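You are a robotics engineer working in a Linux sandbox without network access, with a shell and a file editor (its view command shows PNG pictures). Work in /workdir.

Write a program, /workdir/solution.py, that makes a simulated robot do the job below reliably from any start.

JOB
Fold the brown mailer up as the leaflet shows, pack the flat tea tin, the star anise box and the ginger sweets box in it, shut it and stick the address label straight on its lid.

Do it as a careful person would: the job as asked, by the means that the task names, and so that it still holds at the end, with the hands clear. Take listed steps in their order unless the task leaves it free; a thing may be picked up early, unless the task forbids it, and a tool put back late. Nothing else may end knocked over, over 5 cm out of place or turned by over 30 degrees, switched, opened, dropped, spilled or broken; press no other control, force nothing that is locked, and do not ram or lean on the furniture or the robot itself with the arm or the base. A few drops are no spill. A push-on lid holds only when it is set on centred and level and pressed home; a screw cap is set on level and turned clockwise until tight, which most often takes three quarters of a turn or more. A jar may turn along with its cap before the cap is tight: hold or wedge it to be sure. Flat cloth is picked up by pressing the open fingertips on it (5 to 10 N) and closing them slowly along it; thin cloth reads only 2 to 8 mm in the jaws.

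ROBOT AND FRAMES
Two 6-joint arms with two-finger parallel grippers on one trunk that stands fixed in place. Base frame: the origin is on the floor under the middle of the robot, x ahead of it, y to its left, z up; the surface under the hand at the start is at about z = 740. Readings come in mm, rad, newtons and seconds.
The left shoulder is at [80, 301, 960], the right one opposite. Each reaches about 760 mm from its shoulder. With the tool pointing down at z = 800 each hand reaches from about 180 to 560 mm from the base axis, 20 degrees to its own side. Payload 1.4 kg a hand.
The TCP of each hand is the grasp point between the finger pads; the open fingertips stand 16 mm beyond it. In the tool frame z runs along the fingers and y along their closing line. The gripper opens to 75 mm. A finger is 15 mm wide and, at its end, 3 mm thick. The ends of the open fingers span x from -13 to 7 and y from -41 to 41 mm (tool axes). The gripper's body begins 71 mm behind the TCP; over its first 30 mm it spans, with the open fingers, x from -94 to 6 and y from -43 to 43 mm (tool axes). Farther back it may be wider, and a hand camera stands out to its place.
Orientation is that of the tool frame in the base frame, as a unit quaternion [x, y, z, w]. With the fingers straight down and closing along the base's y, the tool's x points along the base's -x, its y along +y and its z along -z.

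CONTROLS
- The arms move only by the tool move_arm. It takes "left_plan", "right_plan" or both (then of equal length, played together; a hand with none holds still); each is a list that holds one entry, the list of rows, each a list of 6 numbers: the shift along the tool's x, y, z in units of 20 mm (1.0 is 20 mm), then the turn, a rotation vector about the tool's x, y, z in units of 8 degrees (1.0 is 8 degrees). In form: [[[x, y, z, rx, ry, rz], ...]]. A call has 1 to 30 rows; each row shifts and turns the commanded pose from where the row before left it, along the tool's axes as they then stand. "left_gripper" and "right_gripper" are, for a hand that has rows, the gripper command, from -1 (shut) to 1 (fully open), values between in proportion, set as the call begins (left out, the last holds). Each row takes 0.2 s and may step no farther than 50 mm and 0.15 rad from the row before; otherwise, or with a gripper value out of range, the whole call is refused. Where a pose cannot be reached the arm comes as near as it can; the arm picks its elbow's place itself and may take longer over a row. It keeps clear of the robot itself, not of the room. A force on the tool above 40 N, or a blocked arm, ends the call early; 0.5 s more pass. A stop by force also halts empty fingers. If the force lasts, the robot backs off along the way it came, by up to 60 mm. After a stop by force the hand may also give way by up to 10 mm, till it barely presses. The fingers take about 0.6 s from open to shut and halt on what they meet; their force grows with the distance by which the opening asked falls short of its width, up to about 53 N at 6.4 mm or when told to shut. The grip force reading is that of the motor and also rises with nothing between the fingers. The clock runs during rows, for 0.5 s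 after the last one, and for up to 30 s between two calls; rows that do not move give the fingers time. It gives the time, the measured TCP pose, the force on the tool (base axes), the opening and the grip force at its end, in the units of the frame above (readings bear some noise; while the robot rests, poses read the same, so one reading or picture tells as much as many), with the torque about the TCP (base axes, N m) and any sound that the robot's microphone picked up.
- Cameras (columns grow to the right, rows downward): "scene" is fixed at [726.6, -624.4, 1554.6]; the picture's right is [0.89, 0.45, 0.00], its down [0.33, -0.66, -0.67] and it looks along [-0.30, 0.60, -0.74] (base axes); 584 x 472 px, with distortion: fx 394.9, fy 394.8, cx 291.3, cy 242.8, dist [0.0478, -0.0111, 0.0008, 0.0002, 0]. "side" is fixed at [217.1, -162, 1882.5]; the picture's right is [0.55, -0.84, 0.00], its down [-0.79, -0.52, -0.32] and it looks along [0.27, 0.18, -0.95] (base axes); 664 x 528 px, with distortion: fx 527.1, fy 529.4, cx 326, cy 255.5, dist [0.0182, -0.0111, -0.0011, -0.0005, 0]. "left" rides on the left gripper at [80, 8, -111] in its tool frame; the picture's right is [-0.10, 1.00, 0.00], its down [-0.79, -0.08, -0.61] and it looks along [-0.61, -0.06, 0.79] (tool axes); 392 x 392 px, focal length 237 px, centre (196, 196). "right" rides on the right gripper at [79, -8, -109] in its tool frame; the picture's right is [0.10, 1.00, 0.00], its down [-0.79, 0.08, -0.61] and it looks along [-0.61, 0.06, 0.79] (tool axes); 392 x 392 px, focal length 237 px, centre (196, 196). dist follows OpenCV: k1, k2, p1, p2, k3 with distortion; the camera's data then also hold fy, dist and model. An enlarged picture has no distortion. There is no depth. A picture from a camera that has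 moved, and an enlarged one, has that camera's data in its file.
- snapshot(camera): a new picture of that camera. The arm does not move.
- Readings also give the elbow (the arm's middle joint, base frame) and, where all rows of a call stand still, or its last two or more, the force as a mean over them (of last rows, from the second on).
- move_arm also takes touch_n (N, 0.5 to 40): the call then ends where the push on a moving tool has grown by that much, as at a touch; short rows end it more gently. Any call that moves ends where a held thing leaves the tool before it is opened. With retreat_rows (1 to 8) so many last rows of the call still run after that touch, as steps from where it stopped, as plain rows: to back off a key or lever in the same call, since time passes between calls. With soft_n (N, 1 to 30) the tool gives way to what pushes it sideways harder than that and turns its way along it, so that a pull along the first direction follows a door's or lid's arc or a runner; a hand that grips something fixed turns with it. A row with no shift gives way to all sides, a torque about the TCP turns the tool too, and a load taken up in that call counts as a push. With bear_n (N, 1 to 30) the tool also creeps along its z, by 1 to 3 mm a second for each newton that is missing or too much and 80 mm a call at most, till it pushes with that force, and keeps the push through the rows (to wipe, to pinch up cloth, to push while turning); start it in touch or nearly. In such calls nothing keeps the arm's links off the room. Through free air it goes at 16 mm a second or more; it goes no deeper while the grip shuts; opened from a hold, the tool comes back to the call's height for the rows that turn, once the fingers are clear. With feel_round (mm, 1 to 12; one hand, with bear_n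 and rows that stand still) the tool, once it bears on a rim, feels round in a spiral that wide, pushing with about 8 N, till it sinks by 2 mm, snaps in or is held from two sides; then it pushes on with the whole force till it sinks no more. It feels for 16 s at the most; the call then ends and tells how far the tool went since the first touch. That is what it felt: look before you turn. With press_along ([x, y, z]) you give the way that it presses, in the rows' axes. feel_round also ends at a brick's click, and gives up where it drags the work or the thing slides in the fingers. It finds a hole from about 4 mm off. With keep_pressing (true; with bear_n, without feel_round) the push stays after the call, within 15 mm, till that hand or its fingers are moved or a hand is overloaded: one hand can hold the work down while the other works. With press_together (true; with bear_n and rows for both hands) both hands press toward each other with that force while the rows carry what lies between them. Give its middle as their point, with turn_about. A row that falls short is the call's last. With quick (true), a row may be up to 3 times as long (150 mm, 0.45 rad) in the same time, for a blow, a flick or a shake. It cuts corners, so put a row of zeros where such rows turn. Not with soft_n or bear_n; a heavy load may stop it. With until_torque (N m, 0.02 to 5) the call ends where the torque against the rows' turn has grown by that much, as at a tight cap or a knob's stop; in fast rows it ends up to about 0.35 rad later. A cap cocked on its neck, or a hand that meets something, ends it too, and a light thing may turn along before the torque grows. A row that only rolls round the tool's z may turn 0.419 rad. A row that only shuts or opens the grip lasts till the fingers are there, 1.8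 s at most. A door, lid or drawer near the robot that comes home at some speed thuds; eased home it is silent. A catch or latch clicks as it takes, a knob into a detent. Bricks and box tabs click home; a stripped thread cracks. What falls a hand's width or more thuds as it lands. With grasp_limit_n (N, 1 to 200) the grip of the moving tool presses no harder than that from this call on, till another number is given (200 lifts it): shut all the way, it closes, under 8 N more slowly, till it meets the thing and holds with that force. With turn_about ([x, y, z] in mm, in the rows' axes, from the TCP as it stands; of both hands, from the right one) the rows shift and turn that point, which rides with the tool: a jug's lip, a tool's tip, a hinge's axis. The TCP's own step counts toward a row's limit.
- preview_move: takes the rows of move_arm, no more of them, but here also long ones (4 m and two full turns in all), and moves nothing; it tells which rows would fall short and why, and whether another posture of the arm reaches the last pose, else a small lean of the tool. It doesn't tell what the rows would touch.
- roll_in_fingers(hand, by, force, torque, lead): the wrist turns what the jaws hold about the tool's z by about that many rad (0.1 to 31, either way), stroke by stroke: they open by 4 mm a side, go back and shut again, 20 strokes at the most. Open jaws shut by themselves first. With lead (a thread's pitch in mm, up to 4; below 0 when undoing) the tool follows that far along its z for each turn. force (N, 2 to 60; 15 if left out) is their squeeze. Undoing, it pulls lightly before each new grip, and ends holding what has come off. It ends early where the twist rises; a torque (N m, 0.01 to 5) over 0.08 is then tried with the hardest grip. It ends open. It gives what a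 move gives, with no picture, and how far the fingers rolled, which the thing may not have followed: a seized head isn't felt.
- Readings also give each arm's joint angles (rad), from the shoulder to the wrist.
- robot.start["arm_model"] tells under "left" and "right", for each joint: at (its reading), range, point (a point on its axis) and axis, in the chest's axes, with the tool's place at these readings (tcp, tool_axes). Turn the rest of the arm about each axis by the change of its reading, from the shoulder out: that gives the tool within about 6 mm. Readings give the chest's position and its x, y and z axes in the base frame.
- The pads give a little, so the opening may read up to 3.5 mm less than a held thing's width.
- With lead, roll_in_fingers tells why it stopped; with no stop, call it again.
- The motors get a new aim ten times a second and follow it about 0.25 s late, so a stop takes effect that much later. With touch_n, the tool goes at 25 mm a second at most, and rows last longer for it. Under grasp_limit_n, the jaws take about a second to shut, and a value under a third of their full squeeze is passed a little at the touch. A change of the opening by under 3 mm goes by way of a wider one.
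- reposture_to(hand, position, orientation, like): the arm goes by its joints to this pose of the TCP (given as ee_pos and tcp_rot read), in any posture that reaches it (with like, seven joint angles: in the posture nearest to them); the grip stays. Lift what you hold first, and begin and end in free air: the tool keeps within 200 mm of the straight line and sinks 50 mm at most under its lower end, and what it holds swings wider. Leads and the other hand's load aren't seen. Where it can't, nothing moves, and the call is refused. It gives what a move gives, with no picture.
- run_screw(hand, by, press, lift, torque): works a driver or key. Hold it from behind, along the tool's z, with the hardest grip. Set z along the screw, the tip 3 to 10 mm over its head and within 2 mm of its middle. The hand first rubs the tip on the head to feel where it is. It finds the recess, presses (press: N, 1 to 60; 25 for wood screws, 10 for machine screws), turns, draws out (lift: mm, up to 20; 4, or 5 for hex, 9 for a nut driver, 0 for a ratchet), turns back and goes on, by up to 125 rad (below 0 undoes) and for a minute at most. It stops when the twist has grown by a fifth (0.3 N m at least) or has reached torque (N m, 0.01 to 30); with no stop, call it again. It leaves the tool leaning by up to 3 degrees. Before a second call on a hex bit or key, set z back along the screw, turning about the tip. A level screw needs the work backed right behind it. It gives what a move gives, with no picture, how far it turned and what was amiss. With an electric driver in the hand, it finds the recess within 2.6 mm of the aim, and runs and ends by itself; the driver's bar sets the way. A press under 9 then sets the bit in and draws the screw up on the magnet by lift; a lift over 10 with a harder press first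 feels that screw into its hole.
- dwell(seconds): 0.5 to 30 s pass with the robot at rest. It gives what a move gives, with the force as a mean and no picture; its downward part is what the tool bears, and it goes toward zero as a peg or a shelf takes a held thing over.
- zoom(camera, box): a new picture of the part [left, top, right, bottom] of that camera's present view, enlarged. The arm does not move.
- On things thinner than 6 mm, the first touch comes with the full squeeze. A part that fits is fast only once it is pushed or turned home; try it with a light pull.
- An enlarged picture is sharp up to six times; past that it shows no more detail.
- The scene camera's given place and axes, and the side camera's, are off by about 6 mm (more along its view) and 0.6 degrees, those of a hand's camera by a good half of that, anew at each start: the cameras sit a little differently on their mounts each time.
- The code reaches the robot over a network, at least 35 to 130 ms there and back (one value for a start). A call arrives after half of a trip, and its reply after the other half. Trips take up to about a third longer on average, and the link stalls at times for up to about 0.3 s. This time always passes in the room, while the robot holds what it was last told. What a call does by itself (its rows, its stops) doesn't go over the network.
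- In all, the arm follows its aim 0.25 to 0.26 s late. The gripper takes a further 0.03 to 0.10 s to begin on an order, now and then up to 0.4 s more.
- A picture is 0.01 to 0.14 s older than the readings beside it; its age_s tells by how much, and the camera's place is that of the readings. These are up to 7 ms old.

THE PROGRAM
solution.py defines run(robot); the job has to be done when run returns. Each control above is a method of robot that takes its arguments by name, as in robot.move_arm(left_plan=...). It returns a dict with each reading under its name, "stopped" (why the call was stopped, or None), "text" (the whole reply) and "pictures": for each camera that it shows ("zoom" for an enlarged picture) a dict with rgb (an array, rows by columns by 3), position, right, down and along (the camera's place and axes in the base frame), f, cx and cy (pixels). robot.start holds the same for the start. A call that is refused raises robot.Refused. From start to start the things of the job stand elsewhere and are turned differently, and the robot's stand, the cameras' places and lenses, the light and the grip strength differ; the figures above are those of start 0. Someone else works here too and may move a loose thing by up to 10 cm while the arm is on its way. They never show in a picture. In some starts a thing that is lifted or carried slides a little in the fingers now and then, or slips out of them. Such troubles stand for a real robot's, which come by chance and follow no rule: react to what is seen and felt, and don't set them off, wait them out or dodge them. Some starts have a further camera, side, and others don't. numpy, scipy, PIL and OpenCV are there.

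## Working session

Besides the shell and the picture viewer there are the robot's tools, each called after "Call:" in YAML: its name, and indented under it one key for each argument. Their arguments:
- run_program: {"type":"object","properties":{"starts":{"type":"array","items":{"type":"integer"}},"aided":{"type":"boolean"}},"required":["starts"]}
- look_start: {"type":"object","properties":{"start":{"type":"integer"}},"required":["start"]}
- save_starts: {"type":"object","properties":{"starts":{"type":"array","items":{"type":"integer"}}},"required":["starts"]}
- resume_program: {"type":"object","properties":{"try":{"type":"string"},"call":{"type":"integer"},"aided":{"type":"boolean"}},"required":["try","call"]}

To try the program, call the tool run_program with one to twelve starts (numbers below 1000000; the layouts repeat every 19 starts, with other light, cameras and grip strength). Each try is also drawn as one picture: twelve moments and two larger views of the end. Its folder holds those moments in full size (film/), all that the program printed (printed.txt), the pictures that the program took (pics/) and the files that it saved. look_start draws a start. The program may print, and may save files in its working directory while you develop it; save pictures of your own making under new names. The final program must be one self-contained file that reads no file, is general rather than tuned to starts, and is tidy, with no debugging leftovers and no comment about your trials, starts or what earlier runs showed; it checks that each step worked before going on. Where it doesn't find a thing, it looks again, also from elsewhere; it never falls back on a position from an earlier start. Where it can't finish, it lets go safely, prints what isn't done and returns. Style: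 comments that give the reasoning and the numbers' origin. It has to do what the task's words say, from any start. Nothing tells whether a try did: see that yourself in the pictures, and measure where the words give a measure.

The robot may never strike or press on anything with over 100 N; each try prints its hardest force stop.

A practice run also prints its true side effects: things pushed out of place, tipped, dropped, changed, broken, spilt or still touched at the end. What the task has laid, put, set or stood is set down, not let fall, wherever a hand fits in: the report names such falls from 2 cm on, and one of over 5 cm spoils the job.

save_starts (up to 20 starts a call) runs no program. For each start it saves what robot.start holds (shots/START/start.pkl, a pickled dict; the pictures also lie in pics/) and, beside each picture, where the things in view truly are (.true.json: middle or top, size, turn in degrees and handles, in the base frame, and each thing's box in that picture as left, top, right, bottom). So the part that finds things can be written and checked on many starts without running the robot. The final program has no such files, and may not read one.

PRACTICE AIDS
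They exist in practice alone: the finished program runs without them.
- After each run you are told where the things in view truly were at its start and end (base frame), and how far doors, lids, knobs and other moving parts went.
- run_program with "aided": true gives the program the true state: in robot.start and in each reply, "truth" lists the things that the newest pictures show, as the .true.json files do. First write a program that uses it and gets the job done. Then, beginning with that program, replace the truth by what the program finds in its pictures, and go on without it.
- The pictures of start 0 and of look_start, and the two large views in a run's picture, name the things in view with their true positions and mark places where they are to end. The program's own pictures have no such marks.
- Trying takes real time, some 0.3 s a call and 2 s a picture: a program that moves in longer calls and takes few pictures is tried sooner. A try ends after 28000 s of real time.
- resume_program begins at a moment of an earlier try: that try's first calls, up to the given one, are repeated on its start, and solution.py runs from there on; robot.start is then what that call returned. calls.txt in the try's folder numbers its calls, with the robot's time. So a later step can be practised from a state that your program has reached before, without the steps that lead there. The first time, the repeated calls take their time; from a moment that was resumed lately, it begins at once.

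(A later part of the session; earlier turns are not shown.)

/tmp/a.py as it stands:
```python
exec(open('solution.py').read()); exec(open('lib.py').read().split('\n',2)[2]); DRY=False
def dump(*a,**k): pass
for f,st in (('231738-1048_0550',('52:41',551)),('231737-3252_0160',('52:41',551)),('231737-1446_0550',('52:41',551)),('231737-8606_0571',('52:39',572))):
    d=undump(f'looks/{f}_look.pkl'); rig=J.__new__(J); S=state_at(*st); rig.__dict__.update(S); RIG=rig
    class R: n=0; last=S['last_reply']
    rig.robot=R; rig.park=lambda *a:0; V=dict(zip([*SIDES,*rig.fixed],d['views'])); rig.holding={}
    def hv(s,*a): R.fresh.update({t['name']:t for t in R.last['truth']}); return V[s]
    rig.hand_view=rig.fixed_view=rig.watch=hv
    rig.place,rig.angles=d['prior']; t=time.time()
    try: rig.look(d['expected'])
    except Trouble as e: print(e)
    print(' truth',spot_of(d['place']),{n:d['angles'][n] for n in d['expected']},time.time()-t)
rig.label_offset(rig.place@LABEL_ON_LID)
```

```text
truly, at the start (base frame, mm): brown mailer middle [415.0, 121.0, 741.0], turned -56.0 degrees; flat tea tin middle [324.0, 440.0, 748.0], turned 125.0 degrees; brown mailer inside top [419.0, 123.0, 743.0], turned -56.0 degrees; star anise box middle [439.0, 518.0, 748.0], turned 131.0 degrees; ginger sweets box middle [440.0, 415.0, 748.0], turned 176.0 degrees; address label middle [313.0, -247.0, 815.0], turned -99.0 degrees; label feeder middle [351.0, -253.0, 777.0], turned -99.0 degrees; brown mailer left inner wall middle [303.0, 290.0, 741.0], turned to 0.0 degrees (shut 90.0, open 0.0); brown mailer left wall top middle [323.0, 259.0, 741.0], turned to 0.0 degrees (shut 90.0, open 0.0); brown mailer left outer wall middle [344.0, 227.0, 741.0], turned to -0.0 degrees (shut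 90.0, open 0.0); brown mailer left back ear middle [427.0, 269.0, 741.0], turned to 0.0 degrees (shut 90.0, open 0.0); brown mailer left front ear middle [274.0, 166.0, 741.0], turned to -0.0 degrees (shut 90.0, open 0.0); brown mailer left lid wing middle [510.0, 313.0, 741.0], turned to 0.0 degrees (shut 90.0, open 0.0); brown mailer back wall middle [493.0, 173.0, 741.0], turned to -0.0 degrees (shut 90.0, open 0.0); brown mailer front wall middle [338.0, 69.0, 741.0], turned to 0.0 degrees (shut 90.0, open 0.0); mailer leaflet middle [680.0, -327.0, 873.0], turned -109.0 degrees
truly, at the end (base frame, mm): brown mailer middle [393.0, 102.0, 741.0], turned -72.0 degrees; flat tea tin middle [401.0, 73.0, 751.0], turned 108.0 degrees; brown mailer inside top [396.0, 103.0, 743.0], turned -72.0 degrees; star anise box middle [381.0, 133.0, 751.0], turned 109.0 degrees; ginger sweets box middle [390.0, 105.0, 768.0], turned 108.0 degrees; address label middle [401.0, 80.0, 810.0], turned -72.0 degrees; brown mailer left wall top middle [365.0, 188.0, 811.0], turned to 81.4 degrees (shut 90.0, open 0.0); brown mailer right wall top middle [420.0, 16.0, 811.0], turned to 81.4 degrees (shut 90.0, open 0.0); brown mailer left front ear middle [333.0, 177.0, 775.0], turned to 89.5 degrees (shut 90.0, open 0.0); brown mailer left lid wing middle [368.0, 180.0, 782.0], turned to 89.2 degrees (shut 90.0, open 0.0); brown mailer left outer wall middle [364.0, 191.0, 776.0], turned to 89.7 degrees (shut 90.0, open 0.0); brown mailer left inner wall middle [366.0, 184.0, 778.0], turned to 97.9 degrees (shut 90.0, open 0.0); brown mailer right front ear middle [389.0, 6.0, 775.0], turned to 89.5 degrees (shut 90.0, open 0.0); brown mailer left back ear middle [395.0, 197.0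, 774.0], turned to 89.5 degrees (shut 90.0, open 0.0); brown mailer right lid wing middle [419.0, 24.0, 782.0], turned to 89.2 degrees (shut 90.0, open 0.0); brown mailer front wall middle [336.0, 83.0, 776.0], turned to 89.1 degrees (shut 90.0, open 0.0)
truly, parts that move: brown mailer left inner wall turns from 90 (shut) to 0 (open) degrees: 0 at the start, -0.1 to 110.4 on the way, 97.9 at the end; brown mailer left wall top turns from 90 (shut) to 0 (open) degrees: 0 at the start, 0 to 96.3 on the way, 81.4 at the end; brown mailer left outer wall turns from 90 (shut) to 0 (open) degrees: -0 at the start, -0 to 90.4 on the way, 89.7 at the end; brown mailer left back ear turns from 90 (shut) to 0 (open) degrees: 0 at the start, -21.9 to 142.9 on the way, 89.5 at the end; brown mailer left front ear turns from 90 (shut) to 0 (open) degrees: -0 at the start, -12.4 to 152 on the way, 89.5 at the end; brown mailer left lid wing turns from 90 (shut) to 0 (open) degrees: 0 at the start, -20.6 to 148.4 on the way, 89.2 at the end; brown mailer back wall turns from 90 (shut) to 0 (open) degrees: -0 at the start, -0.4 to 145.8 on the way, 91.1 at the end; brown mailer front wall turns from 90 (shut) to 0 (open) degrees: 0 at the start, 0 to 142.3 on the way, 89.1 at the end
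tag 232210-9488
    label at [ 2.7  1.8 -0.7] [100.]
#541 == stick_label t=1317: box 393,102,741 y-72
#542 == end t=1318: box 393,102,741 y-72 back=91 flap=88 front=89 LBear=90 LFear=90 Lliner=98 Lrim=81 Lwall=90 Lwing=89 lid=91 RBear=90 RFear=90 Rliner=98 Rrim=81 Rwall=90 Rwing=89
 real 1886 cpu 226

start 72: the program ran to its end; ended at 1528 s after 612 calls; force stops 0; side effects: none; picture: runs/058_start72/film.png
truly, at the start (base frame, mm): brown mailer middle [434.0, 121.0, 741.0], turned -132.0 degrees; flat tea tin middle [455.0, 430.0, 748.0], turned 75.0 degrees; brown mailer inside top [437.0, 118.0, 743.0], turned -132.0 degrees; star anise box middle [658.0, 333.0, 748.0], turned 83.0 degrees; ginger sweets box middle [711.0, 170.0, 748.0], turned -53.0 degrees; address label middle [513.0, -286.0, 815.0], turned -93.0 degrees; brown mailer right inner wall middle [298.0, -30.0, 741.0], turned to 0.0 degrees (shut 90.0, open 0.0); brown mailer right wall top middle [323.0, -3.0, 741.0], turned to -0.0 degrees (shut 90.0, open 0.0); brown mailer front wall middle [364.0, 183.0, 741.0], turned to 0.0 degrees (shut 90.0, open 0.0); brown mailer right outer wall middle [348.0, 26.0, 741.0], turned to -0.0 degrees (shut 90.0, open 0.0); brown mailer left front ear middle [443.0, 269.0, 741.0], turned to -0.0 degrees (shut 90.0, open 0.0); brown mailer right front ear middle [287.0, 96.0, 741.0], turned to -0.0 degrees (shut 90.0, open 0.0); brown mailer right back ear middle [425.0, -27.0, 741.0], turned to 0.0 degrees (shut 90.0, open 0.0); brown mailer left outer wall middle [519.0, 216.0, 741.0], turned to -0.0 degrees (shut 90.0, open 0.0); brown mailer left wall top middle [544.0, 244.0, 741.0], turned to 0.0 degrees (shut 90.0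, open 0.0); brown mailer right lid wing middle [500.0, -83.0, 741.0], turned to 0.0 degrees (shut 90.0, open 0.0)
truly, at the end (base frame, mm): brown mailer middle [396.0, 104.0, 741.0], turned -73.0 degrees; flat tea tin middle [403.0, 74.0, 751.0], turned 108.0 degrees; brown mailer inside top [399.0, 105.0, 743.0], turned -73.0 degrees; star anise box middle [386.0, 135.0, 751.0], turned 107.0 degrees; ginger sweets box middle [395.0, 107.0, 768.0], turned -73.0 degrees; address label middle [396.0, 84.0, 812.0], turned -71.0 degrees; brown mailer left wall top middle [368.0, 190.0, 811.0], turned to 80.7 degrees (shut 90.0, open 0.0); brown mailer right wall top middle [423.0, 18.0, 811.0], turned to 81.6 degrees (shut 90.0, open 0.0); brown mailer left lid wing middle [371.0, 182.0, 784.0], turned to 89.1 degrees (shut 90.0, open 0.0); brown mailer left front ear middle [337.0, 180.0, 775.0], turned to 89.5 degrees (shut 90.0, open 0.0); brown mailer left outer wall middle [367.0, 193.0, 776.0], turned to 89.7 degrees (shut 90.0, open 0.0); brown mailer left inner wall middle [370.0, 186.0, 778.0], turned to 98.6 degrees (shut 90.0, open 0.0); brown mailer right front ear middle [391.0, 8.0, 775.0], turned to 89.5 degrees (shut 90.0, open 0.0); brown mailer left back ear middle [399.0, 199.0, 774.0], turned to 89.5 degrees (shut 90.0, open 0.0); brown mailer right lid wing middle [420.0, 27.0, 784.0], turned to 92.2 degrees (shut 90.0, open 0.0); brown mailer lid middle [396.0, 104.0, 810.0], turned to 89.3 degrees (shut 90.0, open 0.0)
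truly, parts that move: brown mailer right inner wall turns from 90 (shut) to 0 (open) degrees: 0 at the start, 0 to 100.1 on the way, 97.8 at the end; brown mailer right wall top turns from 90 (shut) to 0 (open) degrees: -0 at the start, -0 to 98.1 on the way, 81.6 at the end; brown mailer front wall turns from 90 (shut) to 0 (open) degrees: 0 at the start, 0 to 142.3 on the way, 89.1 at the end; brown mailer right outer wall turns from 90 (shut) to 0 (open) degrees: -0 at the start, -1.2 to 90.4 on the way, 89.7 at the end; brown mailer left front ear turns from 90 (shut) to 0 (open) degrees: -0 at the start, -12.4 to 145.9 on the way, 89.5 at the end; brown mailer right front ear turns from 90 (shut) to 0 (open) degrees: -0 at the start, -12.4 to 151.5 on the way, 89.5 at the end; brown mailer right back ear turns from 90 (shut) to 0 (open) degrees: 0 at the start, -28 to 141.5 on the way, 89.5 at the end; brown mailer left outer wall turns from 90 (shut) to 0 (open) degrees: -0 at the start, -0 to 90.4 on the way, 89.7 at the end
tag 232209-7733
    label at [-0.9 -4.8  1. ] [100.]
#611 == stick_label t=1527: box 396,104,741 y-73
#612 == end t=1528: box 396,104,741 y-73 back=91 flap=90 front=89 LBear=90 LFear=90 Lliner=99 Lrim=81 Lwall=90 Lwing=89 lid=89 RBear=90 RFear=90 Rliner=98 Rrim=82 Rwall=90 Rwing=92
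 real 2124 cpu 251

start 73: the program ran to its end; ended at 1463 s after 596 calls; force stops 0; side effects: none; picture: runs/058_start73/film.png
truly, at the start (base frame, mm): brown mailer middle [362.0, -35.0, 741.0], turned -116.0 degrees; flat tea tin middle [620.0, 282.0, 748.0], turned 18.0 degrees; brown mailer inside top [366.0, -36.0, 743.0], turned -116.0 degrees; star anise box middle [306.0, 282.0, 748.0], turned 158.0 degrees; ginger sweets box middle [665.0, 58.0, 748.0], turned -6.0 degrees; address label middle [294.0, -424.0, 815.0], turned -66.0 degrees; brown mailer left front ear middle [330.0, 110.0, 741.0], turned to -0.0 degrees (shut 90.0, open 0.0); brown mailer right outer wall middle [306.0, -150.0, 741.0], turned to -0.0 degrees (shut 90.0, open 0.0); brown mailer left outer wall middle [418.0, 81.0, 741.0], turned to -0.0 degrees (shut 90.0, open 0.0); brown mailer right wall top middle [290.0, -184.0, 741.0], turned to 0.0 degrees (shut 90.0, open 0.0); brown mailer front wall middle [278.0, 6.0, 741.0], turned to 0.0 degrees (shut 90.0, open 0.0); brown mailer left wall top middle [434.0, 115.0, 741.0], turned to 0.0 degrees (shut 90.0, open 0.0); brown mailer right front ear middle [229.0, -99.0, 741.0], turned to -0.0 degrees (shut 90.0, open 0.0); brown mailer right inner wall middle [274.0, -218.0, 741.0], turned to 0.0 degrees (shut 90.0, open 0.0); brown mailer left inner wall middle [450.0, 148.0, 741.0], turned to 0.0 degrees (shut 90.0, open 0.0); brown mailer right back ear middle [395.0, -179.0, 741.0], turned to 0.0 degrees (shut 90.0, open 0.0)
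truly, at the end (base frame, mm): brown mailer middle [387.0, 106.0, 741.0], turned -72.0 degrees; flat tea tin middle [394.0, 75.0, 751.0], turned 108.0 degrees; brown mailer inside top [391.0, 108.0, 743.0], turned -72.0 degrees; star anise box middle [376.0, 136.0, 751.0], turned 107.0 degrees; ginger sweets box middle [385.0, 109.0, 768.0], turned -72.0 degrees; address label middle [397.0, 79.0, 810.0], turned -71.0 degrees; brown mailer left wall top middle [359.0, 192.0, 811.0], turned to 80.7 degrees (shut 90.0, open 0.0); brown mailer left front ear middle [327.0, 182.0, 775.0], turned to 89.5 degrees (shut 90.0, open 0.0); brown mailer left lid wing middle [362.0, 185.0, 782.0], turned to 89.2 degrees (shut 90.0, open 0.0); brown mailer left outer wall middle [358.0, 195.0, 776.0], turned to 89.7 degrees (shut 90.0, open 0.0); brown mailer left inner wall middle [360.0, 188.0, 778.0], turned to 98.6 degrees (shut 90.0, open 0.0); brown mailer right wall top middle [415.0, 21.0, 811.0], turned to 81.0 degrees (shut 90.0, open 0.0); brown mailer left back ear middle [389.0, 202.0, 774.0], turned to 89.5 degrees (shut 90.0, open 0.0); brown mailer right front ear middle [384.0, 11.0, 775.0], turned to 89.5 degrees (shut 90.0, open 0.0); brown mailer lid middle [387.0, 107.0, 808.0], turned to 91.2 degrees (shut 90.0, open 0.0); brown mailer right lid wing middle [414.0, 29.0, 782.0], turned to 91.3 degrees (shut 90.0, open 0.0)
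truly, parts that move: brown mailer left front ear turns from 90 (shut) to 0 (open) degrees: -0 at the start, -17.4 to 154.4 on the way, 89.5 at the end; brown mailer right outer wall turns from 90 (shut) to 0 (open) degrees: -0 at the start, -0.4 to 90.4 on the way, 89.7 at the end; brown mailer left outer wall turns from 90 (shut) to 0 (open) degrees: -0 at the start, -0 to 90.4 on the way, 89.7 at the end; brown mailer right wall top turns from 90 (shut) to 0 (open) degrees: 0 at the start, 0 to 98.3 on the way, 81 at the end; brown mailer front wall turns from 90 (shut) to 0 (open) degrees: 0 at the start, 0 to 144.2 on the way, 89.1 at the end; brown mailer left wall top turns from 90 (shut) to 0 (open) degrees: 0 at the start, 0 to 99.1 on the way, 80.7 at the end; brown mailer right front ear turns from 90 (shut) to 0 (open) degrees: -0 at the start, -17.4 to 151 on the way, 89.5 at the end; brown mailer right inner wall turns from 90 (shut) to 0 (open) degrees: 0 at the start, 0 to 100.3 on the way, 98.4 at the end
tag 232209-8459
    label at [ 8.6  1.  -0.4] [86.4]
#595 == stick_label t=1461: box 387,106,741 y-72 flap=88
#596 == end t=1462: box 387,106,741 y-72 back=91 flap=88 front=89 LBear=90 LFear=90 Lliner=99 Lrim=81 Lwall=90 Lwing=89 lid=91 RBear=90 RFear=90 Rliner=98 Rrim=81 Rwall=90 Rwing=91
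 real 2077 cpu 244

start 74: the program ran to its end; ended at 1344 s after 560 calls; force stops 1, the hardest at 46 N; side effects: none; picture: runs/058_start74/film.png
truly, at the start (base frame, mm): brown mailer middle [348.0, 15.0, 741.0], turned -107.0 degrees; flat tea tin middle [253.0, 345.0, 748.0], turned 9.0 degrees; brown mailer inside top [352.0, 14.0, 743.0], turned -107.0 degrees; star anise box middle [552.0, 203.0, 748.0], turned 147.0 degrees; ginger sweets box middle [369.0, 388.0, 748.0], turned 150.0 degrees; address label middle [456.0, -252.0, 815.0], turned -115.0 degrees; brown mailer front wall middle [259.0, 42.0, 741.0], turned to 0.0 degrees (shut 90.0, open 0.0); brown mailer right front ear middle [226.0, -70.0, 741.0], turned to -0.0 degrees (shut 90.0, open 0.0); brown mailer left front ear middle [294.0, 153.0, 741.0], turned to -0.0 degrees (shut 90.0, open 0.0); brown mailer left inner wall middle [407.0, 209.0, 741.0], turned to 0.0 degrees (shut 90.0, open 0.0); brown mailer left wall top middle [396.0, 173.0, 741.0], turned to 0.0 degrees (shut 90.0, open 0.0); brown mailer left outer wall middle [385.0, 137.0, 741.0], turned to -0.0 degrees (shut 90.0, open 0.0); brown mailer right outer wall middle [311.0, -108.0, 741.0], turned to -0.0 degrees (shut 90.0, open 0.0); brown mailer right wall top middle [300.0, -144.0, 741.0], turned to 0.0 degrees (shut 90.0, open 0.0); brown mailer back wall middle [438.0, -12.0, 741.0], turned to -0.0 degrees (shut 90.0, open 0.0); brown mailer right inner wall middle [289.0, -179.0, 741.0], turned to 0.0 degrees (shut 90.0, open 0.0)
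truly, at the end (base frame, mm): brown mailer middle [397.0, 99.0, 741.0], turned -75.0 degrees; address label middle [432.0, -248.0, 785.0], turned -117.0 degrees; brown mailer left wall top middle [373.0, 186.0, 811.0], turned to 81.5 degrees (shut 90.0, open 0.0); brown mailer left lid wing middle [376.0, 179.0, 782.0], turned to 89.2 degrees (shut 90.0, open 0.0); brown mailer left outer wall middle [372.0, 190.0, 776.0], turned to 89.7 degrees (shut 90.0, open 0.0); brown mailer lid middle [397.0, 99.0, 808.0], turned to 91.2 degrees (shut 90.0, open 0.0); brown mailer front wall middle [340.0, 84.0, 776.0], turned to 89.2 degrees (shut 90.0, open 0.0); brown mailer back wall middle [453.0, 115.0, 776.0], turned to 91.1 degrees (shut 90.0, open 0.0); brown mailer right wall top middle [421.0, 12.0, 811.0], turned to 82.4 degrees (shut 90.0, open 0.0); brown mailer right inner wall middle [420.0, 16.0, 777.0], turned to 96.9 degrees (shut 90.0, open 0.0); brown mailer right outer wall middle [422.0, 9.0, 776.0], turned to 89.6 degrees (shut 90.0, open 0.0); label feeder middle [490.0, -268.0, 777.0], turned -115.0 degrees
truly, parts that move: brown mailer front wall turns from 90 (shut) to 0 (open) degrees: 0 at the start, 0 to 141.9 on the way, 89.2 at the end; brown mailer right front ear turns from 90 (shut) to 0 (open) degrees: -0 at the start, -11.6 to 148.3 on the way, 89.5 at the end; brown mailer left front ear turns from 90 (shut) to 0 (open) degrees: -0 at the start, -11.6 to 150 on the way, 89.5 at the end; brown mailer left inner wall turns from 90 (shut) to 0 (open) degrees: 0 at the start, -0.1 to 103.2 on the way, 97.9 at the end; brown mailer left wall top turns from 90 (shut) to 0 (open) degrees: 0 at the start, 0 to 98.9 on the way, 81.5 at the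 end; brown mailer left outer wall turns from 90 (shut) to 0 (open) degrees: -0 at the start, -0 to 90.4 on the way, 89.7 at the end; brown mailer right outer wall turns from 90 (shut) to 0 (open) degrees: -0 at the start, -0.8 to 90.4 on the way, 89.6 at the end; brown mailer right wall top turns from 90 (shut) to 0 (open) degrees: 0 at the start, 0 to 97.9 on the way, 82.4 at the end
tag 232209-4648
    found feeder err -22,-6,90 sh 34,26,28,27,15,25,0,16
TROUBLE stick_label not to be seen: the feeder ['fetch_label', 'survey']
#560 == end t=1344: box 397,99,741 y-75 back=91 flap=88 front=89 LBear=90 LFear=90 Lliner=98 Lrim=82 Lwall=90 Lwing=89 lid=91 RBear=90 RFear=90 Rliner=97 Rrim=82 Rwall=90 Rwing=89
 real 1899 cpu 229
```

```bash
cd /workdir; ls; wc -l src/*.py; cat src/78_label.py
```

```text
__pycache__
ang.py
dry.py
dry2.py
ed.py
exp
jumps.py
lib.py
looks
mk.sh
mont.py
old
ov.py
pics
runs
sheet.py
shots
solution.py
src
st.py
start0
state
tr.py
tt.py
v
wp.sh
zs.sh
    10 src/00_head.py
   126 src/10_geom.py
    81 src/20_mailer.py
   114 src/30_vision.py
   107 src/35_things.py
   111 src/40_arm.py
   135 src/45_room.py
   154 src/47_track.py
   195 src/50_rig.py
   203 src/55_sight.py
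   167 src/60_hands.py
   192 src/65_goods.py
   229 src/70_fold.py
    70 src/75_lid.py
   130 src/78_label.py
   125 src/80_job.py
  2149 total


# ---------------------------------------------------------------- the label

# Where the leaflet's view from above has it.
LABEL_ON_LID = pose((20, 0, 70.5))
HOVER = pose(25 * Z)
# The jaws pinch the end that juts out of the feeder. That end stays straight, and the paper bends 18 mm farther on.
LABEL_PINCH, LABEL_BEND = -33.0, -15.0


def label_pinch(tilt, skew, flip):
    """The hand's pose in the frame of a label that lies flat but for its pinched end."""
    return turn(X, -tilt, LABEL_BEND * Y) @ hand(LABEL_PINCH * Y, toward(90 + skew), flip * X)


def label_raised(slope):
    """The shift of the pinched end when the label stands on its far edge at this slope."""
    return pose((LABEL_SIZE[1] / 2 - LABEL_BEND) * (Y + toward(-90, slope)))


def label_slope(pinch):
    """The label hangs 7 degrees steeper than the jaws."""
    return np.degrees(np.arccos(abs(pinch[2, 1]))) + 7


class Labeller(Closer):
    def spot_feeder(self):
        """Look at the feeder from close by, and tell whether the label is on it."""
        side, near = "right", self.things["feeder"] @ LABEL_ON_FEEDER
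        view = self.watch(side, near[:3, 3], near[:3, 3] + 215 * Z + 95 * unit((ARM_BASE[side] - near[:3, 3]) * (1, 1, 0)))
        *spot, yaw = spot_of(near)
        T, shares = LOOKS["feeder"].seek([view], np.add(spot, -110), np.add(spot, 110), (yaw - 60, yaw + 60))
        note("found", "feeder", T, shares)
        if shares[0] > 0.5:
            self.things["feeder"] = T
        return shares[0] > 0.5

    def label_offset(self, expected):
        """How the label lies off its expected pose, within its plane, as the left hand sees it; None if it doesn't."""
        for viewpoint in ((-10, 60, 230), (-70, 130, 270)):
            view = self.watch("left", expected[:3, 3], expected[:3, 3] + viewpoint)
            note("views", "label", [view])
            view.camera = pose(TABLE_Z * Z) @ inverse(expected) @ view.camera
            T, shares = LOOKS["label"].seek([view], (-32, -32), (32, 32), (-45, 46))
            note("label at", spot_of(T), shares * 100)
            if shares[0] > 0.4:
                return pose(-TABLE_Z * Z) @ T
        return None

    def peel_label(self):
        """Peel the label off the feeder. Returns the hand's pose in its frame for laying it."""
        side, label, goal = "right", self.things["feeder"] @ LABEL_ON_FEEDER, self.place @ LABEL_ON_LID
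        # The lower finger goes under the jutting end and raises it to the hand's tilt; only then do the jaws shut.
        openings = (32, 32, 24, 8, 0, 0, 0, 0)

        def way(take, lay, *grasp):
            T, upper, pinch = label_pinch(take, *grasp), toward(90, 90 - take), label_pinch(lay, *grasp)
            tip = apply(T, TIP)
            lower = [(0, -57, -7), (0, -33, -7), tip - 5 * Z, tip, tip + Z]
            poses = [label @ pose(at + opening / 2 * upper - tip) @ T for at, opening in zip(lower, openings)]
            return poses + [label @ pose((0, 22, 75)) @ T, goal @ HOVER @ label_raised(label_slope(pinch)) @ pinch, goal @ pinch]

        choices = list(itertools.product((40, 48, 56, 64), (22, 31, 40, 48), range(-24, 65, 8), (1, -1)))
        poses = self.best(side, [way(*choice) for choice in choices], openings, "take the label", ["lid", "feeder"],
                          [(skew / 60) ** 2 + abs(take - lay) / 80 + (lay > 40) for take, lay, skew, _ in choices])
        self.travel(side, poses[0], opening=openings[0], margin=25)
        for T, opening in zip(poses[1:5], openings[1:]):
            self.go(side, T, opening=opening, step=7, grasp_limit_n=200)
        self.go(side, *(pose(z * Z + z * z / 250 * label[:3, 1]) @ poses[4] for z in (10, 25, 45)), poses[5], step=6)
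        note("label", side)
        return inverse(goal) @ poses[-1]

    def fetch_label(self):
        """Bring the label over the lid. Returns the hand's pose in its frame, and how it has shifted in the fingers."""
        if not self.spot_feeder():
            self.survey("right", ["feeder"])
            self.spot_feeder()
        for _ in range(4):
            pinch = self.peel_label()
            self.look(busy="right")
            hover, slope = self.place @ LABEL_ON_LID @ HOVER, label_slope(pinch)
            self.travel("right", hover @ label_raised(slope) @ pinch, margin=40)
            offset = self.label_offset(hover @ turn(X, -slope, LABEL_SIZE[1] / 2 * Y))
            if offset is not None:
                return pinch, offset
            self.park("left")
            if not self.spot_feeder():
                break
        raise Trouble("the label is not in the fingers")

    def stick_label(self):
        pinch, offset = self.fetch_label()
        self.lay_label(self.place @ LABEL_ON_LID, inverse(offset), pinch)
        self.look()
        offset = self.label_offset(self.place @ LABEL_ON_LID)
        self.park("left")
        if offset is None or not within(offset, np.eye(4), 15, 8):
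            raise Trouble("the label does not lie straight on the lid")

    def lay_label(self, goal, correction, pinch):
        """Set the label's far edge on the lid, lower the rest, and let go while the other hand pins it."""
        side, aim = "right", goal @ correction
        self.go(side, aim @ HOVER @ label_raised(label_slope(pinch)) @ pinch)
        self.go(side, *(aim @ label_raised(a) @ pinch for a in np.linspace(label_slope(pinch), 1, 6)), step=6)
        note("label", side)
        self.dab(OTHER[side], goal, [(0, 32), (0, 12), (0, -6)])
        self.go(side, aim @ pose(-4 * Y) @ pinch, opening=9)
        self.go(side, aim @ pose((0, -20, -4)) @ pinch, aim @ pose((0, -45, 5)) @ pinch, step=6)
        self.park(side)
        self.dab(OTHER[side], goal, [(x, y) for y in (-22, -38, 0, 20, 38) for x in (0, -21, 21)])
        self.let_go(OTHER[side])

    def dab(self, side, frame, spots):
        """Press on these spots one after another, and stay on the last. Wiping would drag the box along."""
        if side in self.holding:
            T = self.arms[side].pose
            self.go(side, T, pose(8 * Z) @ T)
        else:
            pressed = pose(apply(frame, (*spots[0], 0)) - STANCES @ TIP, STANCES)
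            last = frame[:3, :2] @ np.subtract(spots[-1], spots[0])
            above, T, _ = self.best(side, np.stack([pose(v) @ pressed for v in (25 * Z, 0 * Z, last)], 1), 0,
                                    "press the label", ["lid"], 3 * STANCES[:, 2, 2])
            self.travel(side, above, opening=0)
        path = []
        for spot in spots:
            T = pose(apply(frame, (*spot, 0)) - T[:3, :3] @ TIP, T[:3, :3])
            path += [pose(7 * Z) @ T, T, *3 * [pressing(side, T, -7 * Z)], T, pose(7 * Z) @ T]
        self.go(side, *path[:-2], step=22)
        self.holding[side] = 0, [0 * Z, 30 * Z]
```

```bash
cd /workdir; cat src/80_job.py; cat exp/a.py; cat exp/dev.py; cat mk.sh
```

```text
# ---------------------------------------------------------------- the job

class Job(Labeller):
    def get_bearings(self):
        """Find everything and calibrate both arms on the blank; if that is moved meanwhile, begin again."""
        for attempt in range(3):
            self.place = None
            for arm in self.arms.values():
                arm.forget()
            try:
                self.park("right", "left")
                self.find_blank()
                place = self.place
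                for side in SIDES:
                    # While the table is unknown the hand stays high and near the body.
                    self.calibrate(side, PERCH[side] + (30, -150, -110), PERCH[side] + (210, 150, -10), 3)
                    self.survey(side, list(GOODS) if side == "left" else ["feeder", "leaflet"])
                    self.park(side)
                for side in SIDES:
                    middle = (place[:3, 3] + WORK_PLACE[:3, 3]) / 2
                    self.calibrate(side, middle + (-220, -220, 45), middle + (220, 220, 160), 10)
                    self.park(side)
                self.look()
                if within(self.place, place, 2.5, 1):
                    return self.centre_frame()
                raise Trouble("the blank does not lie still")
            except Trouble as trouble:
                note("again", trouble)
                if attempt == 2:
                    raise

    def raise_walls(self):
        self.ensure("back", 30, self.start_back, "left")
        self.ensure("front", 38, self.push_front, "left", 105)
        self.ensure("front", 77, self.push_front, "left", 149)
        self.ensure("back", 78, self.push_back, "left", 149)

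    def turn_ears_in(self):
        self.fold_ears("right")
        self.fold_ears("left")

    def clear_liners_way(self, side):
        """A back that leans outward lifts its ear into the rim's way, and a wing that is bent forward catches the liner."""
        if not self.locked:
            self.square_back(side)
        for _ in range(2):
            wing_tip = apply(folded(self.angles)[side + " wing"], (SIGN[side] * 141.7, 190, CARD))
            if wing_tip[1] < 54:
                self.square_back(side)
            elif self.angles["back"] < 83:
                self.push_back(side, 94)

    def lock_side(self, side):
        self.ensure(side + " wall", 28, self.raise_side, side)
        for _ in range(3):
            self.clear_liners_way(side)
            self.roll_liner(side)
            if side + " liner" in self.locked:
                return
        raise Trouble(f"the {side} liner's tabs did not click into their slots")

    def fold_left(self):
        self.lock_side("left")

    def fold_right(self):
        self.set_opening("left", 0)
        self.park("right")
        # The right hand has to get in low between the feeder and the box.
        feeder, lane = obstacle("feeder", self.things["feeder"]), [(x, -20, 10) for x in (240, 280, 320)]
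        places = [pose((x, y, 0)) @ WORK_PLACE @ turn(Z, a) for x in (-20, 0, 20) for y in (0, 20, 40, 60) for a in (0, -8, -16)]
        place = min(places, key=lambda T: sum(gap(T, WORK_PLACE)) + 3 * max(50 - feeder.distance(apply(T, lane)).min(), 0))
        self.carry("left", [place], {"right wall": 10})
        self.lock_side("right")
        self.park("right")
        self.carry("left", [PACK_PLACE])
        self.let_go("left")
        self.look()

    def pack_goods(self):
        for name, spot in PACKED.items():
            self.transfer(name, [self.place @ pose(spot)], 100 - spot[2])
        self.look()

    def shut(self):
        for side in ("right", "left"):
            self.grip_front(OTHER[side], [self.bent(flap=75)] * (side == "left"))
            self.ensure(side + " wing", 72, self.push_wing, side, 140)
        self.ensure("lid", 86, self.close_lid, "left")

    def close_lid(self, side):
        flap_tip = apply(folded(self.angles)["flap"], (0, 305, 0))
        if flap_tip[1] > -68 and flap_tip[2] < 64:
            return self.press_lid(side)
        if OTHER[side] not in self.holding and self.angles["lid"] < 20:
            self.grip_front(OTHER[side], [self.bent(flap=75)])
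        self.ensure("flap", 46, self.bend_flap, side)
        self.tuck(side)

    def give_up(self):
        """Set down what is carried, let go of the mailer and get the hands clear."""
        for side, arm in self.arms.items():
            try:
                if side == self.carrying:
                    self.go(side, pose((TABLE_Z - apply(arm.pose, TIP)[2]) * Z) @ arm.pose, step=8, touch_n=8)
                    self.go(side, pose(4 * Z) @ arm.goal, opening=arm.opening + 10)
                self.park(side)
            except (Trouble, self.robot.Refused) as trouble:
                print(f"The {side} hand stays where it is: {trouble}.")


def run(robot):
    job = Job(robot)
    steps = {"finding the things": [job.get_bearings],
             "folding the mailer up": [job.lay_out, job.raise_walls, job.turn_ears_in, job.fold_left, job.fold_right],
             "packing it": [job.pack_goods], "shutting it": [job.shut], "sticking the label on": [job.stick_label]}
    try:
        for name in list(steps):
            for step in steps[name]:
                step()
            del steps[name]
    except (Trouble, robot.Refused) as trouble:
        job.give_up()
        print(f"Stopped, as {trouble}. Not done: {', '.join(steps)}.")
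class J(Aided,Job): pass
STEPS='get_bearings lay_out raise_walls turn_ears_in fold_left fold_right pack_goods shut stick_label'.split()
TAIL=4
def run(robot):
    if DRY: return go(robot)
    out=sys.stdout; sys.stdout=open('log.txt','w',buffering=1); t0=time.time()
    try: go(robot)
    except Exception: print(traceback.format_exc()[-900:])
    sys.stdout=out; L=open('log.txt').read().split('\n'); print('\n'.join(L[:1]+L[1:][-TAIL:]),'real %.0f cpu %.0f'%(time.time()-t0,time.process_time()))
def go(robot,first=None,last='stick_label'):
    rig=begin(robot,J); QUIET.update(['under','path','lag','pry','push','up','set','lid','drawn','fixed'])
    print('tag',rig.tag)
    for s in STEPS[STEPS.index(first or getattr(rig,'next',STEPS[0])):STEPS.index(last)+1]:
        try: getattr(rig,s)()
        except Trouble as e: print('TROUBLE',s,e,[f.name for f in traceback.extract_tb(e.__traceback__)][2:]); break
        rig.next=(STEPS+[None])[STEPS.index(s)+1]; mark(rig,s)
    mark(rig,'end')

# ======== development harness
import sys,traceback,pickle,time,os,glob,io,itertools
np.set_printoptions(suppress=True,precision=1,linewidth=200)
NAMES={'front wall':'front','back wall':'back','lid':'lid','tuck flap':'flap'}
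for s_ in('left','right'): NAMES.update({s_+' outer wall':s_+' wall',s_+' wall top':s_+' rim',s_+' inner wall':s_+' liner',s_+' lid wing':s_+' wing',s_+' front ear':s_+' front ear',s_+' back ear':s_+' back ear'})
DRY=False; VARIANT=0; RIG=None; QUIET={'scan'}; PEEK=set(); ANG={}
class Spy:
    """logs calls; keeps the last truth"""
    def __init__(s,robot): s._r=robot; s.start=robot.start; s.Refused=robot.Refused; s.last=robot.start; s.n=0; s.t=robot.start.get('time',0); s.hook=None; s.seen=[]; s.fresh={}; s.things={t['name']:t for t in robot.start.get('truth',[])}
    def __getattr__(s,name):
        def f(**kw):
            if s.hook: s.hook()
            r=getattr(s._r,name)(**kw); s.n+=1
            s.seen=r.get('truth',[]); s.fresh.update({t['name']:t for t in s.seen if name in('snapshot','zoom')}); s.things.update({t['name']:t for t in s.seen})
            if 'left_ee_pos' in r and name not in('snapshot','zoom'):
                s.last=r; s.t=r['time']; ANG.update(truth(RIG)[1])
                ex=[l for l in r['text'].split('\n') if l and not l.startswith(('left_','right_','chest','time','stops so far')) and 'joints allow' not in l]
                if ex: print(f'  #{s.n}',' | '.join(ex).replace(' (the readings are from after the stop); the commanded pose is now the measured one','')[:200])
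            return r
        return f
def truth(rig):
    ang={};B=None
    for t in rig.robot.last.get('truth',[]):
        if t['name']=='brown mailer': B=t
        elif t['name'][13:] in NAMES: ang[NAMES[t['name'][13:]]]=t['now']
    return B,ang
def thing(rig,name): return next((t for t in rig.robot.last.get('truth',[]) if name in t['name']),None)
def true_place(rig):
    t,ang=truth(rig); F=folded(ang)
    if t is None: return inverse(rig.offset)@rig.place
    P=[(np.zeros(2),t['centre'][:2])]
    for u in rig.robot.last['truth']:
        n=NAMES.get(u['name'][13:])
        if n:
            p=PANELS[n][0]; ok=True
            while p!='floor': ok&=p in ang; p=PANELS[p][0]
            if ok: P.append((apply(F[n],(*PANELS[n][1],1.4))[:2]+(apply(F[n],[0,{'ear':94.3*(-1 if 'front' in n else 1),'ing':184.3}.get(n[-3:],0),0])-apply(F[n],[0,0,0]))[:2],u['pivot'][:2]))
    a=np.array([p[0] for p in P]);b=np.array([p[1] for p in P])
    r=least_squares(lambda x:np.r_[(apply(level_pose(x[0],x[1],0,x[2]),np.c_[a,0*a[:,0]])[:,:2]-b).ravel(),wrap(x[2]-t['yaw'])],[*t['centre'][:2],t['yaw']])
    return level_pose(r.x[0],r.x[1],740,r.x[2])
def short(n): return ''.join(w[0].upper() for w in n.split()[:-1])+n.split()[-1]
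def fmt(v): return ','.join('%.0f'%x for x in v)
TOLD={}
def tell(rig,label='',side=None,full=False):
    if DRY or rig.place is None: return
    t,ang=truth(rig); s=f'#{rig.robot.n} {label}:'
    if t:
        b=f" box {fmt(t['centre'])} y{t['yaw']:.0f}"+(f" tilt{t['tilt']}" if t['tilt'] else '')
        if full or b.replace('742','741')!=TOLD.get('box'): s+=b
        TOLD['box']=b.replace('742','741')
    for n,a in sorted(ANG.items()):
        if abs(a-(0 if full else TOLD.get(n,0)))>=1: s+=f' {short(n)}={a:.0f}'; TOLD[n]=a
    for h in ([side] if isinstance(side,str) else side or []):
        a=rig.arms[h]; B=inverse(rig.place)
        s+=f' |{h[0]} tip {fmt(apply(B@a.pose,TIP))} err {fmt(apply(B@a.pose,TIP)-apply(B@a.goal,TIP))} F {fmt(B[:3,:3]@a.force)}'+(f' op {a.opening}' if a.opening else '')
    print(s)
def stance(T):
    z=T[:3,2]; hd=heading(z); dip=np.degrees(np.arcsin(-z[2])); A=aimed((0,0,0),hd,dip)
    return '%.0f/%.0f/%.0f'%(hd,dip,np.degrees(np.arctan2(T[:3,0]@A[:3,1],T[:3,0]@A[:3,0])))
def note(label,*a):
    if label in PEEK and not DRY: peek(RIG)
    if label in QUIET: return
    if label=='path': print('   ',' '.join(k for k,_ in itertools.groupby(map(stance,a[0]))),*([] if max(a[3])<3 else ['WHY',why(a[1],a[0][np.argmax(a[3])],RIG.obstacles(a[1],*a[2][np.argmax(a[3])]),*a[4:])]))
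    elif label=='tracked': tracked(RIG,*a)
    elif label=='views': dump(RIG,a[0],a[1])
    elif label=='learn': RIG.__dict__.setdefault('learnt',[]).append('%s%.0f/%.1f'%(a[0][0],*a[1]))
    elif label=='found':
        t=RIG.robot.things.get({'feeder':'address label','leaflet':'mailer leaflet'}.get(a[0],a[0])); T=inverse(RIG.offset)@a[1]; e=np.r_[(T@(LEAFLET_SHEET if a[0]=='leaflet' else np.eye(4)))[:2,3],heading(T[:3,0])]
        if t: e-=[*t['centre'][:2],t['yaw']]; e[2]=wrap(e[2],LOOKS[a[0]].period)
        print('    found',a[0][:6],'err' if t else 'at',fmt(e),'sh',fmt(a[2]*100))
    elif label=='plan':
        if max(a[2])>1.5: print('   ',a[0][0],a[1],'cost max %.1f at %d, mean %.1f'%(max(a[2]),np.argmax(a[2]),np.mean(a[2])))
    elif len(a)==1 and isinstance(a[0],(str,tuple)) and (a[0] in SIDES or a[0]==SIDES): tell(RIG,label,a[0])
    else: print('   ',label,*a)
def zoom_at(rig,name,P,rad):
    v=rig.fixed[name]; u=v.project(P); w=v.K[0,0]*rad/np.linalg.norm(P-v.camera[:3,3]); W,H=v.size
    return rig.robot.zoom(camera=name,box=[float(np.clip(x,0,m)) for x,m in zip([u[0]-w*1.24,u[1]-w,u[0]+w*1.24,u[1]+w],[W,H,W,H])])
def peek(rig,p=(0,20,70),rad=200,cams=('scene',)):
    for c in cams: zoom_at(rig,c,apply(rig.place,p),rad)
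def key(r): return '%.1f_%s_%s'%(r['time'],'_'.join('%.0f'%x for x in r['left_ee_pos']),'_'.join('%.0f'%x for x in r['right_ee_pos']))
def freeze(o):
    if isinstance(o,dict): return {k:freeze(v) for k,v in o.items()}
    if isinstance(o,(list,tuple)): return type(o)(map(freeze,o))
    if type(o).__name__ in('Arm','View','Prism'): return {'__c':type(o).__name__,**freeze({k:v for k,v in o.__dict__.items() if k not in('rgb','tones')})}
    return o
def thaw(o):
    if isinstance(o,dict):
        d={k:thaw(v) for k,v in o.items()}
        if '__c' not in d: return d
        c=globals()[d.pop('__c')]; x=c.__new__(c); x.__dict__.update(d); return x
    if isinstance(o,(list,tuple)): return type(o)(map(thaw,o))
    return o
def begin(robot,cls):
    global RIG
    spy=Spy(robot); RIG=rig=cls(spy); rig.resumed=False; rig.tag=time.strftime('%d%H%M')+'-%04d'%(abs(int(np.sum(robot.start['pictures']['scene']['position'])*10))%10000 if 'scene' in robot.start.get('pictures',{}) else 0)
    if robot.start.get('time',1)>0:
        r=robot.start; want=np.r_[r['time']*3,r['left_ee_pos'],r['right_ee_pos']]
        fs=glob.glob('/workdir/state/%d.*.pkl'%(r['time']-.45))+glob.glob('/workdir/state/%d.*.pkl'%(r['time']+.45))
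        fs=sorted(fs or glob.glob('/workdir/state/*.pkl'),key=os.path.getmtime)[::-1]
        d=[np.abs(np.array([float(x) for x in os.path.basename(f)[:-4].split('_')])*[3,1,1,1,1,1,1]-want).max() for f in fs]
        n,st=pickle.load(open(fs[int(np.argmin(d))],'rb')); spy.n=n
        if min(d)>1: print('resumed at call',n,'time',r['time'],'mismatch %.1f'%min(d))
        st=thaw(st); ANG.update(st.pop('ANG')); TOLD.update(ANG); st.pop('last_reply'); rig.__dict__.update(st); rig.resumed=True
    done=set()
    def hook(force=False):
        k=key(spy.last)
        if DRY or spy.last is robot.start or (k in done and not force): return
        done.add(k)
        st=freeze({k:v for k,v in rig.__dict__.items() if k not in('robot','heard')})
        st['last_reply']={k:v for k,v in spy.last.items() if k!='text'}; st['ANG']=ANG; pickle.dump((spy.n,st),open(f'/workdir/state/{k}.pkl','wb'))
    spy.hook=hook
    return rig
def mark(rig,label='mark'):
    rig.call('dwell',seconds=0.5); rig.robot.hook(); tell(rig,'== '+label+' t=%.0f'%rig.robot.t,full=label=='end')
def aimed(tip,hd,dip,roll=0): return hand(tip,toward(hd,-dip),toward(hd,90-dip))@turn(Z,roll,TIP)
LOOKN=[0]
def dump(rig,kind,views,**more):
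    if DRY: return
    os.makedirs('/workdir/looks',exist_ok=True)
    vs=[{'K':v.K,'camera':v.camera,'given':v.given,'png':cv2.imencode('.png',np.clip(v.rgb*.8,0,255).astype(np.uint8))[1],'mask':np.packbits(np.isnan(v.tones[...,0]))} for v in views]
    pickle.dump({'views':vs,'table':rig.table_seen,'things':rig.things,**more},open(f'/workdir/looks/{rig.tag}_{rig.robot.n:04d}_{kind}.pkl','wb'))
def undump(f):
    d=pickle.load(open(f,'rb')); V=[]
    for s in d['views']:
        v=View.__new__(View); v.K,v.camera,v.given=s['K'],s['camera'],s['given']; v.rgb=cv2.imdecode(s['png'],1).astype(np.float32)/.8
        v.size=np.array(v.rgb.shape[1::-1]); v.tones=tones(cv2.GaussianBlur(v.rgb,(0,0),.7)); v.tones[np.unpackbits(s['mask'])[:v.rgb.size//3].reshape(v.rgb.shape[:2])>0]=np.nan; V.append(v)
    d['views']=V; return d
class Aided:
    offset=np.eye(4)
    def find_blank(self):
        super().find_blank()
        if 'brown mailer' not in self.robot.things: return
        self.robot.last['truth']=list(self.robot.things.values())
        self.offset=self.place@inverse(true_place(self)); print('offset',fmt((self.place-true_place(self))[:2,3]),'%.1f'%heading(self.offset[:3,0]))
    def centre_frame(self):
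        P=self.place; super().centre_frame(); self.offset=self.place@inverse(P)@self.offset; print('centred',fmt((self.place-P)[:2,3]),'offset',fmt((self.place-inverse(self.offset)@self.place)[:2,3]))
    def pinch(self,side): return super().pinch(side) or DRY
    def look(self,expected={},lying='floor',busy=None):
        if DRY:
            flat=self.place@folded(self.angles)[lying]; self.angles={**self.angles,**expected}; self.place=laid(spot_of(flat),self.angles,lying)
            return self.park(*[h for h in SIDES if h not in (*self.holding,busy)])
        self.robot.fresh={}; self.who=sys._getframe(1).f_code.co_name
        super().look(expected,lying,busy)
def tracked(rig,views,spot,angles,share,lying,expected,guess):
    s=f'#{rig.robot.n} look {rig.who[:6]}: {fmt(spot)} sh {share*100:.0f}'; r=rig.robot; ang={}; P=None
    if 'brown mailer' in r.fresh:
        r.last['truth']=list({**{t['name']:t for t in r.last['truth']},**r.fresh}.values()); t,ang=truth(rig); ANG.update(ang); TOLD.update(ang); P=rig.offset@true_place(rig)
        e=spot_of(inverse(P)@laid(spot,{},'floor'))
        if abs(e).max()>1.5 and lying=='floor': s+=' ERR '+fmt(e)
        if t['tilt']: s+=f" tilt{t['tilt']}"
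    for n,a in angles.items():
        off=n in ang and abs(ang[n]-a)>4
        if n in expected or abs(a-rig.angles[n])>4 or (off and abs(ang[n]-a)>7): s+=f' {short(n)}={a:.0f}'+(f'/{ang[n]:.0f}' if off else '')
    print(s); dump(rig,'look',views,prior=(laid(guess,{},'floor'),{**rig.angles,**expected}),expected=expected,place=laid(spot,{},'floor') if P is None else P,angles={**angles,**ang},fresh=list(ang),tilt=0,holding=[],who=rig.who,lying=lying)
def why(side,T,obstacles,opening=0):
    m,r=arm_balls(side,T,opening); s=f'{stance(T)} room {RIG.arms[side].joints(T)[1]:.0f} q {fmt(np.degrees(RIG.arms[side].joints(T)[0]))} own {own_clearance(side,RIG.arms[side].joints(T)[0]):.0f}'
    for n,o in obstacles.items():
        c=o.distance(m)-r; i=np.argmin(np.where(c<0,c,c/ELBOW_ROOM))
        if c[i]<0.5*ELBOW_ROOM[i]: s+=f' | {n} {c[i]:.0f}@'+(fmt(HAND_BALLS[i,[0,2]]) if i<len(HAND_BALLS) else f'arm{i-len(HAND_BALLS)}')
    return s
#!/bin/sh
cd /workdir; cat src/[0-8]*.py exp/dev.py "$@" > solution.py && python3 -m py_compile solution.py
```

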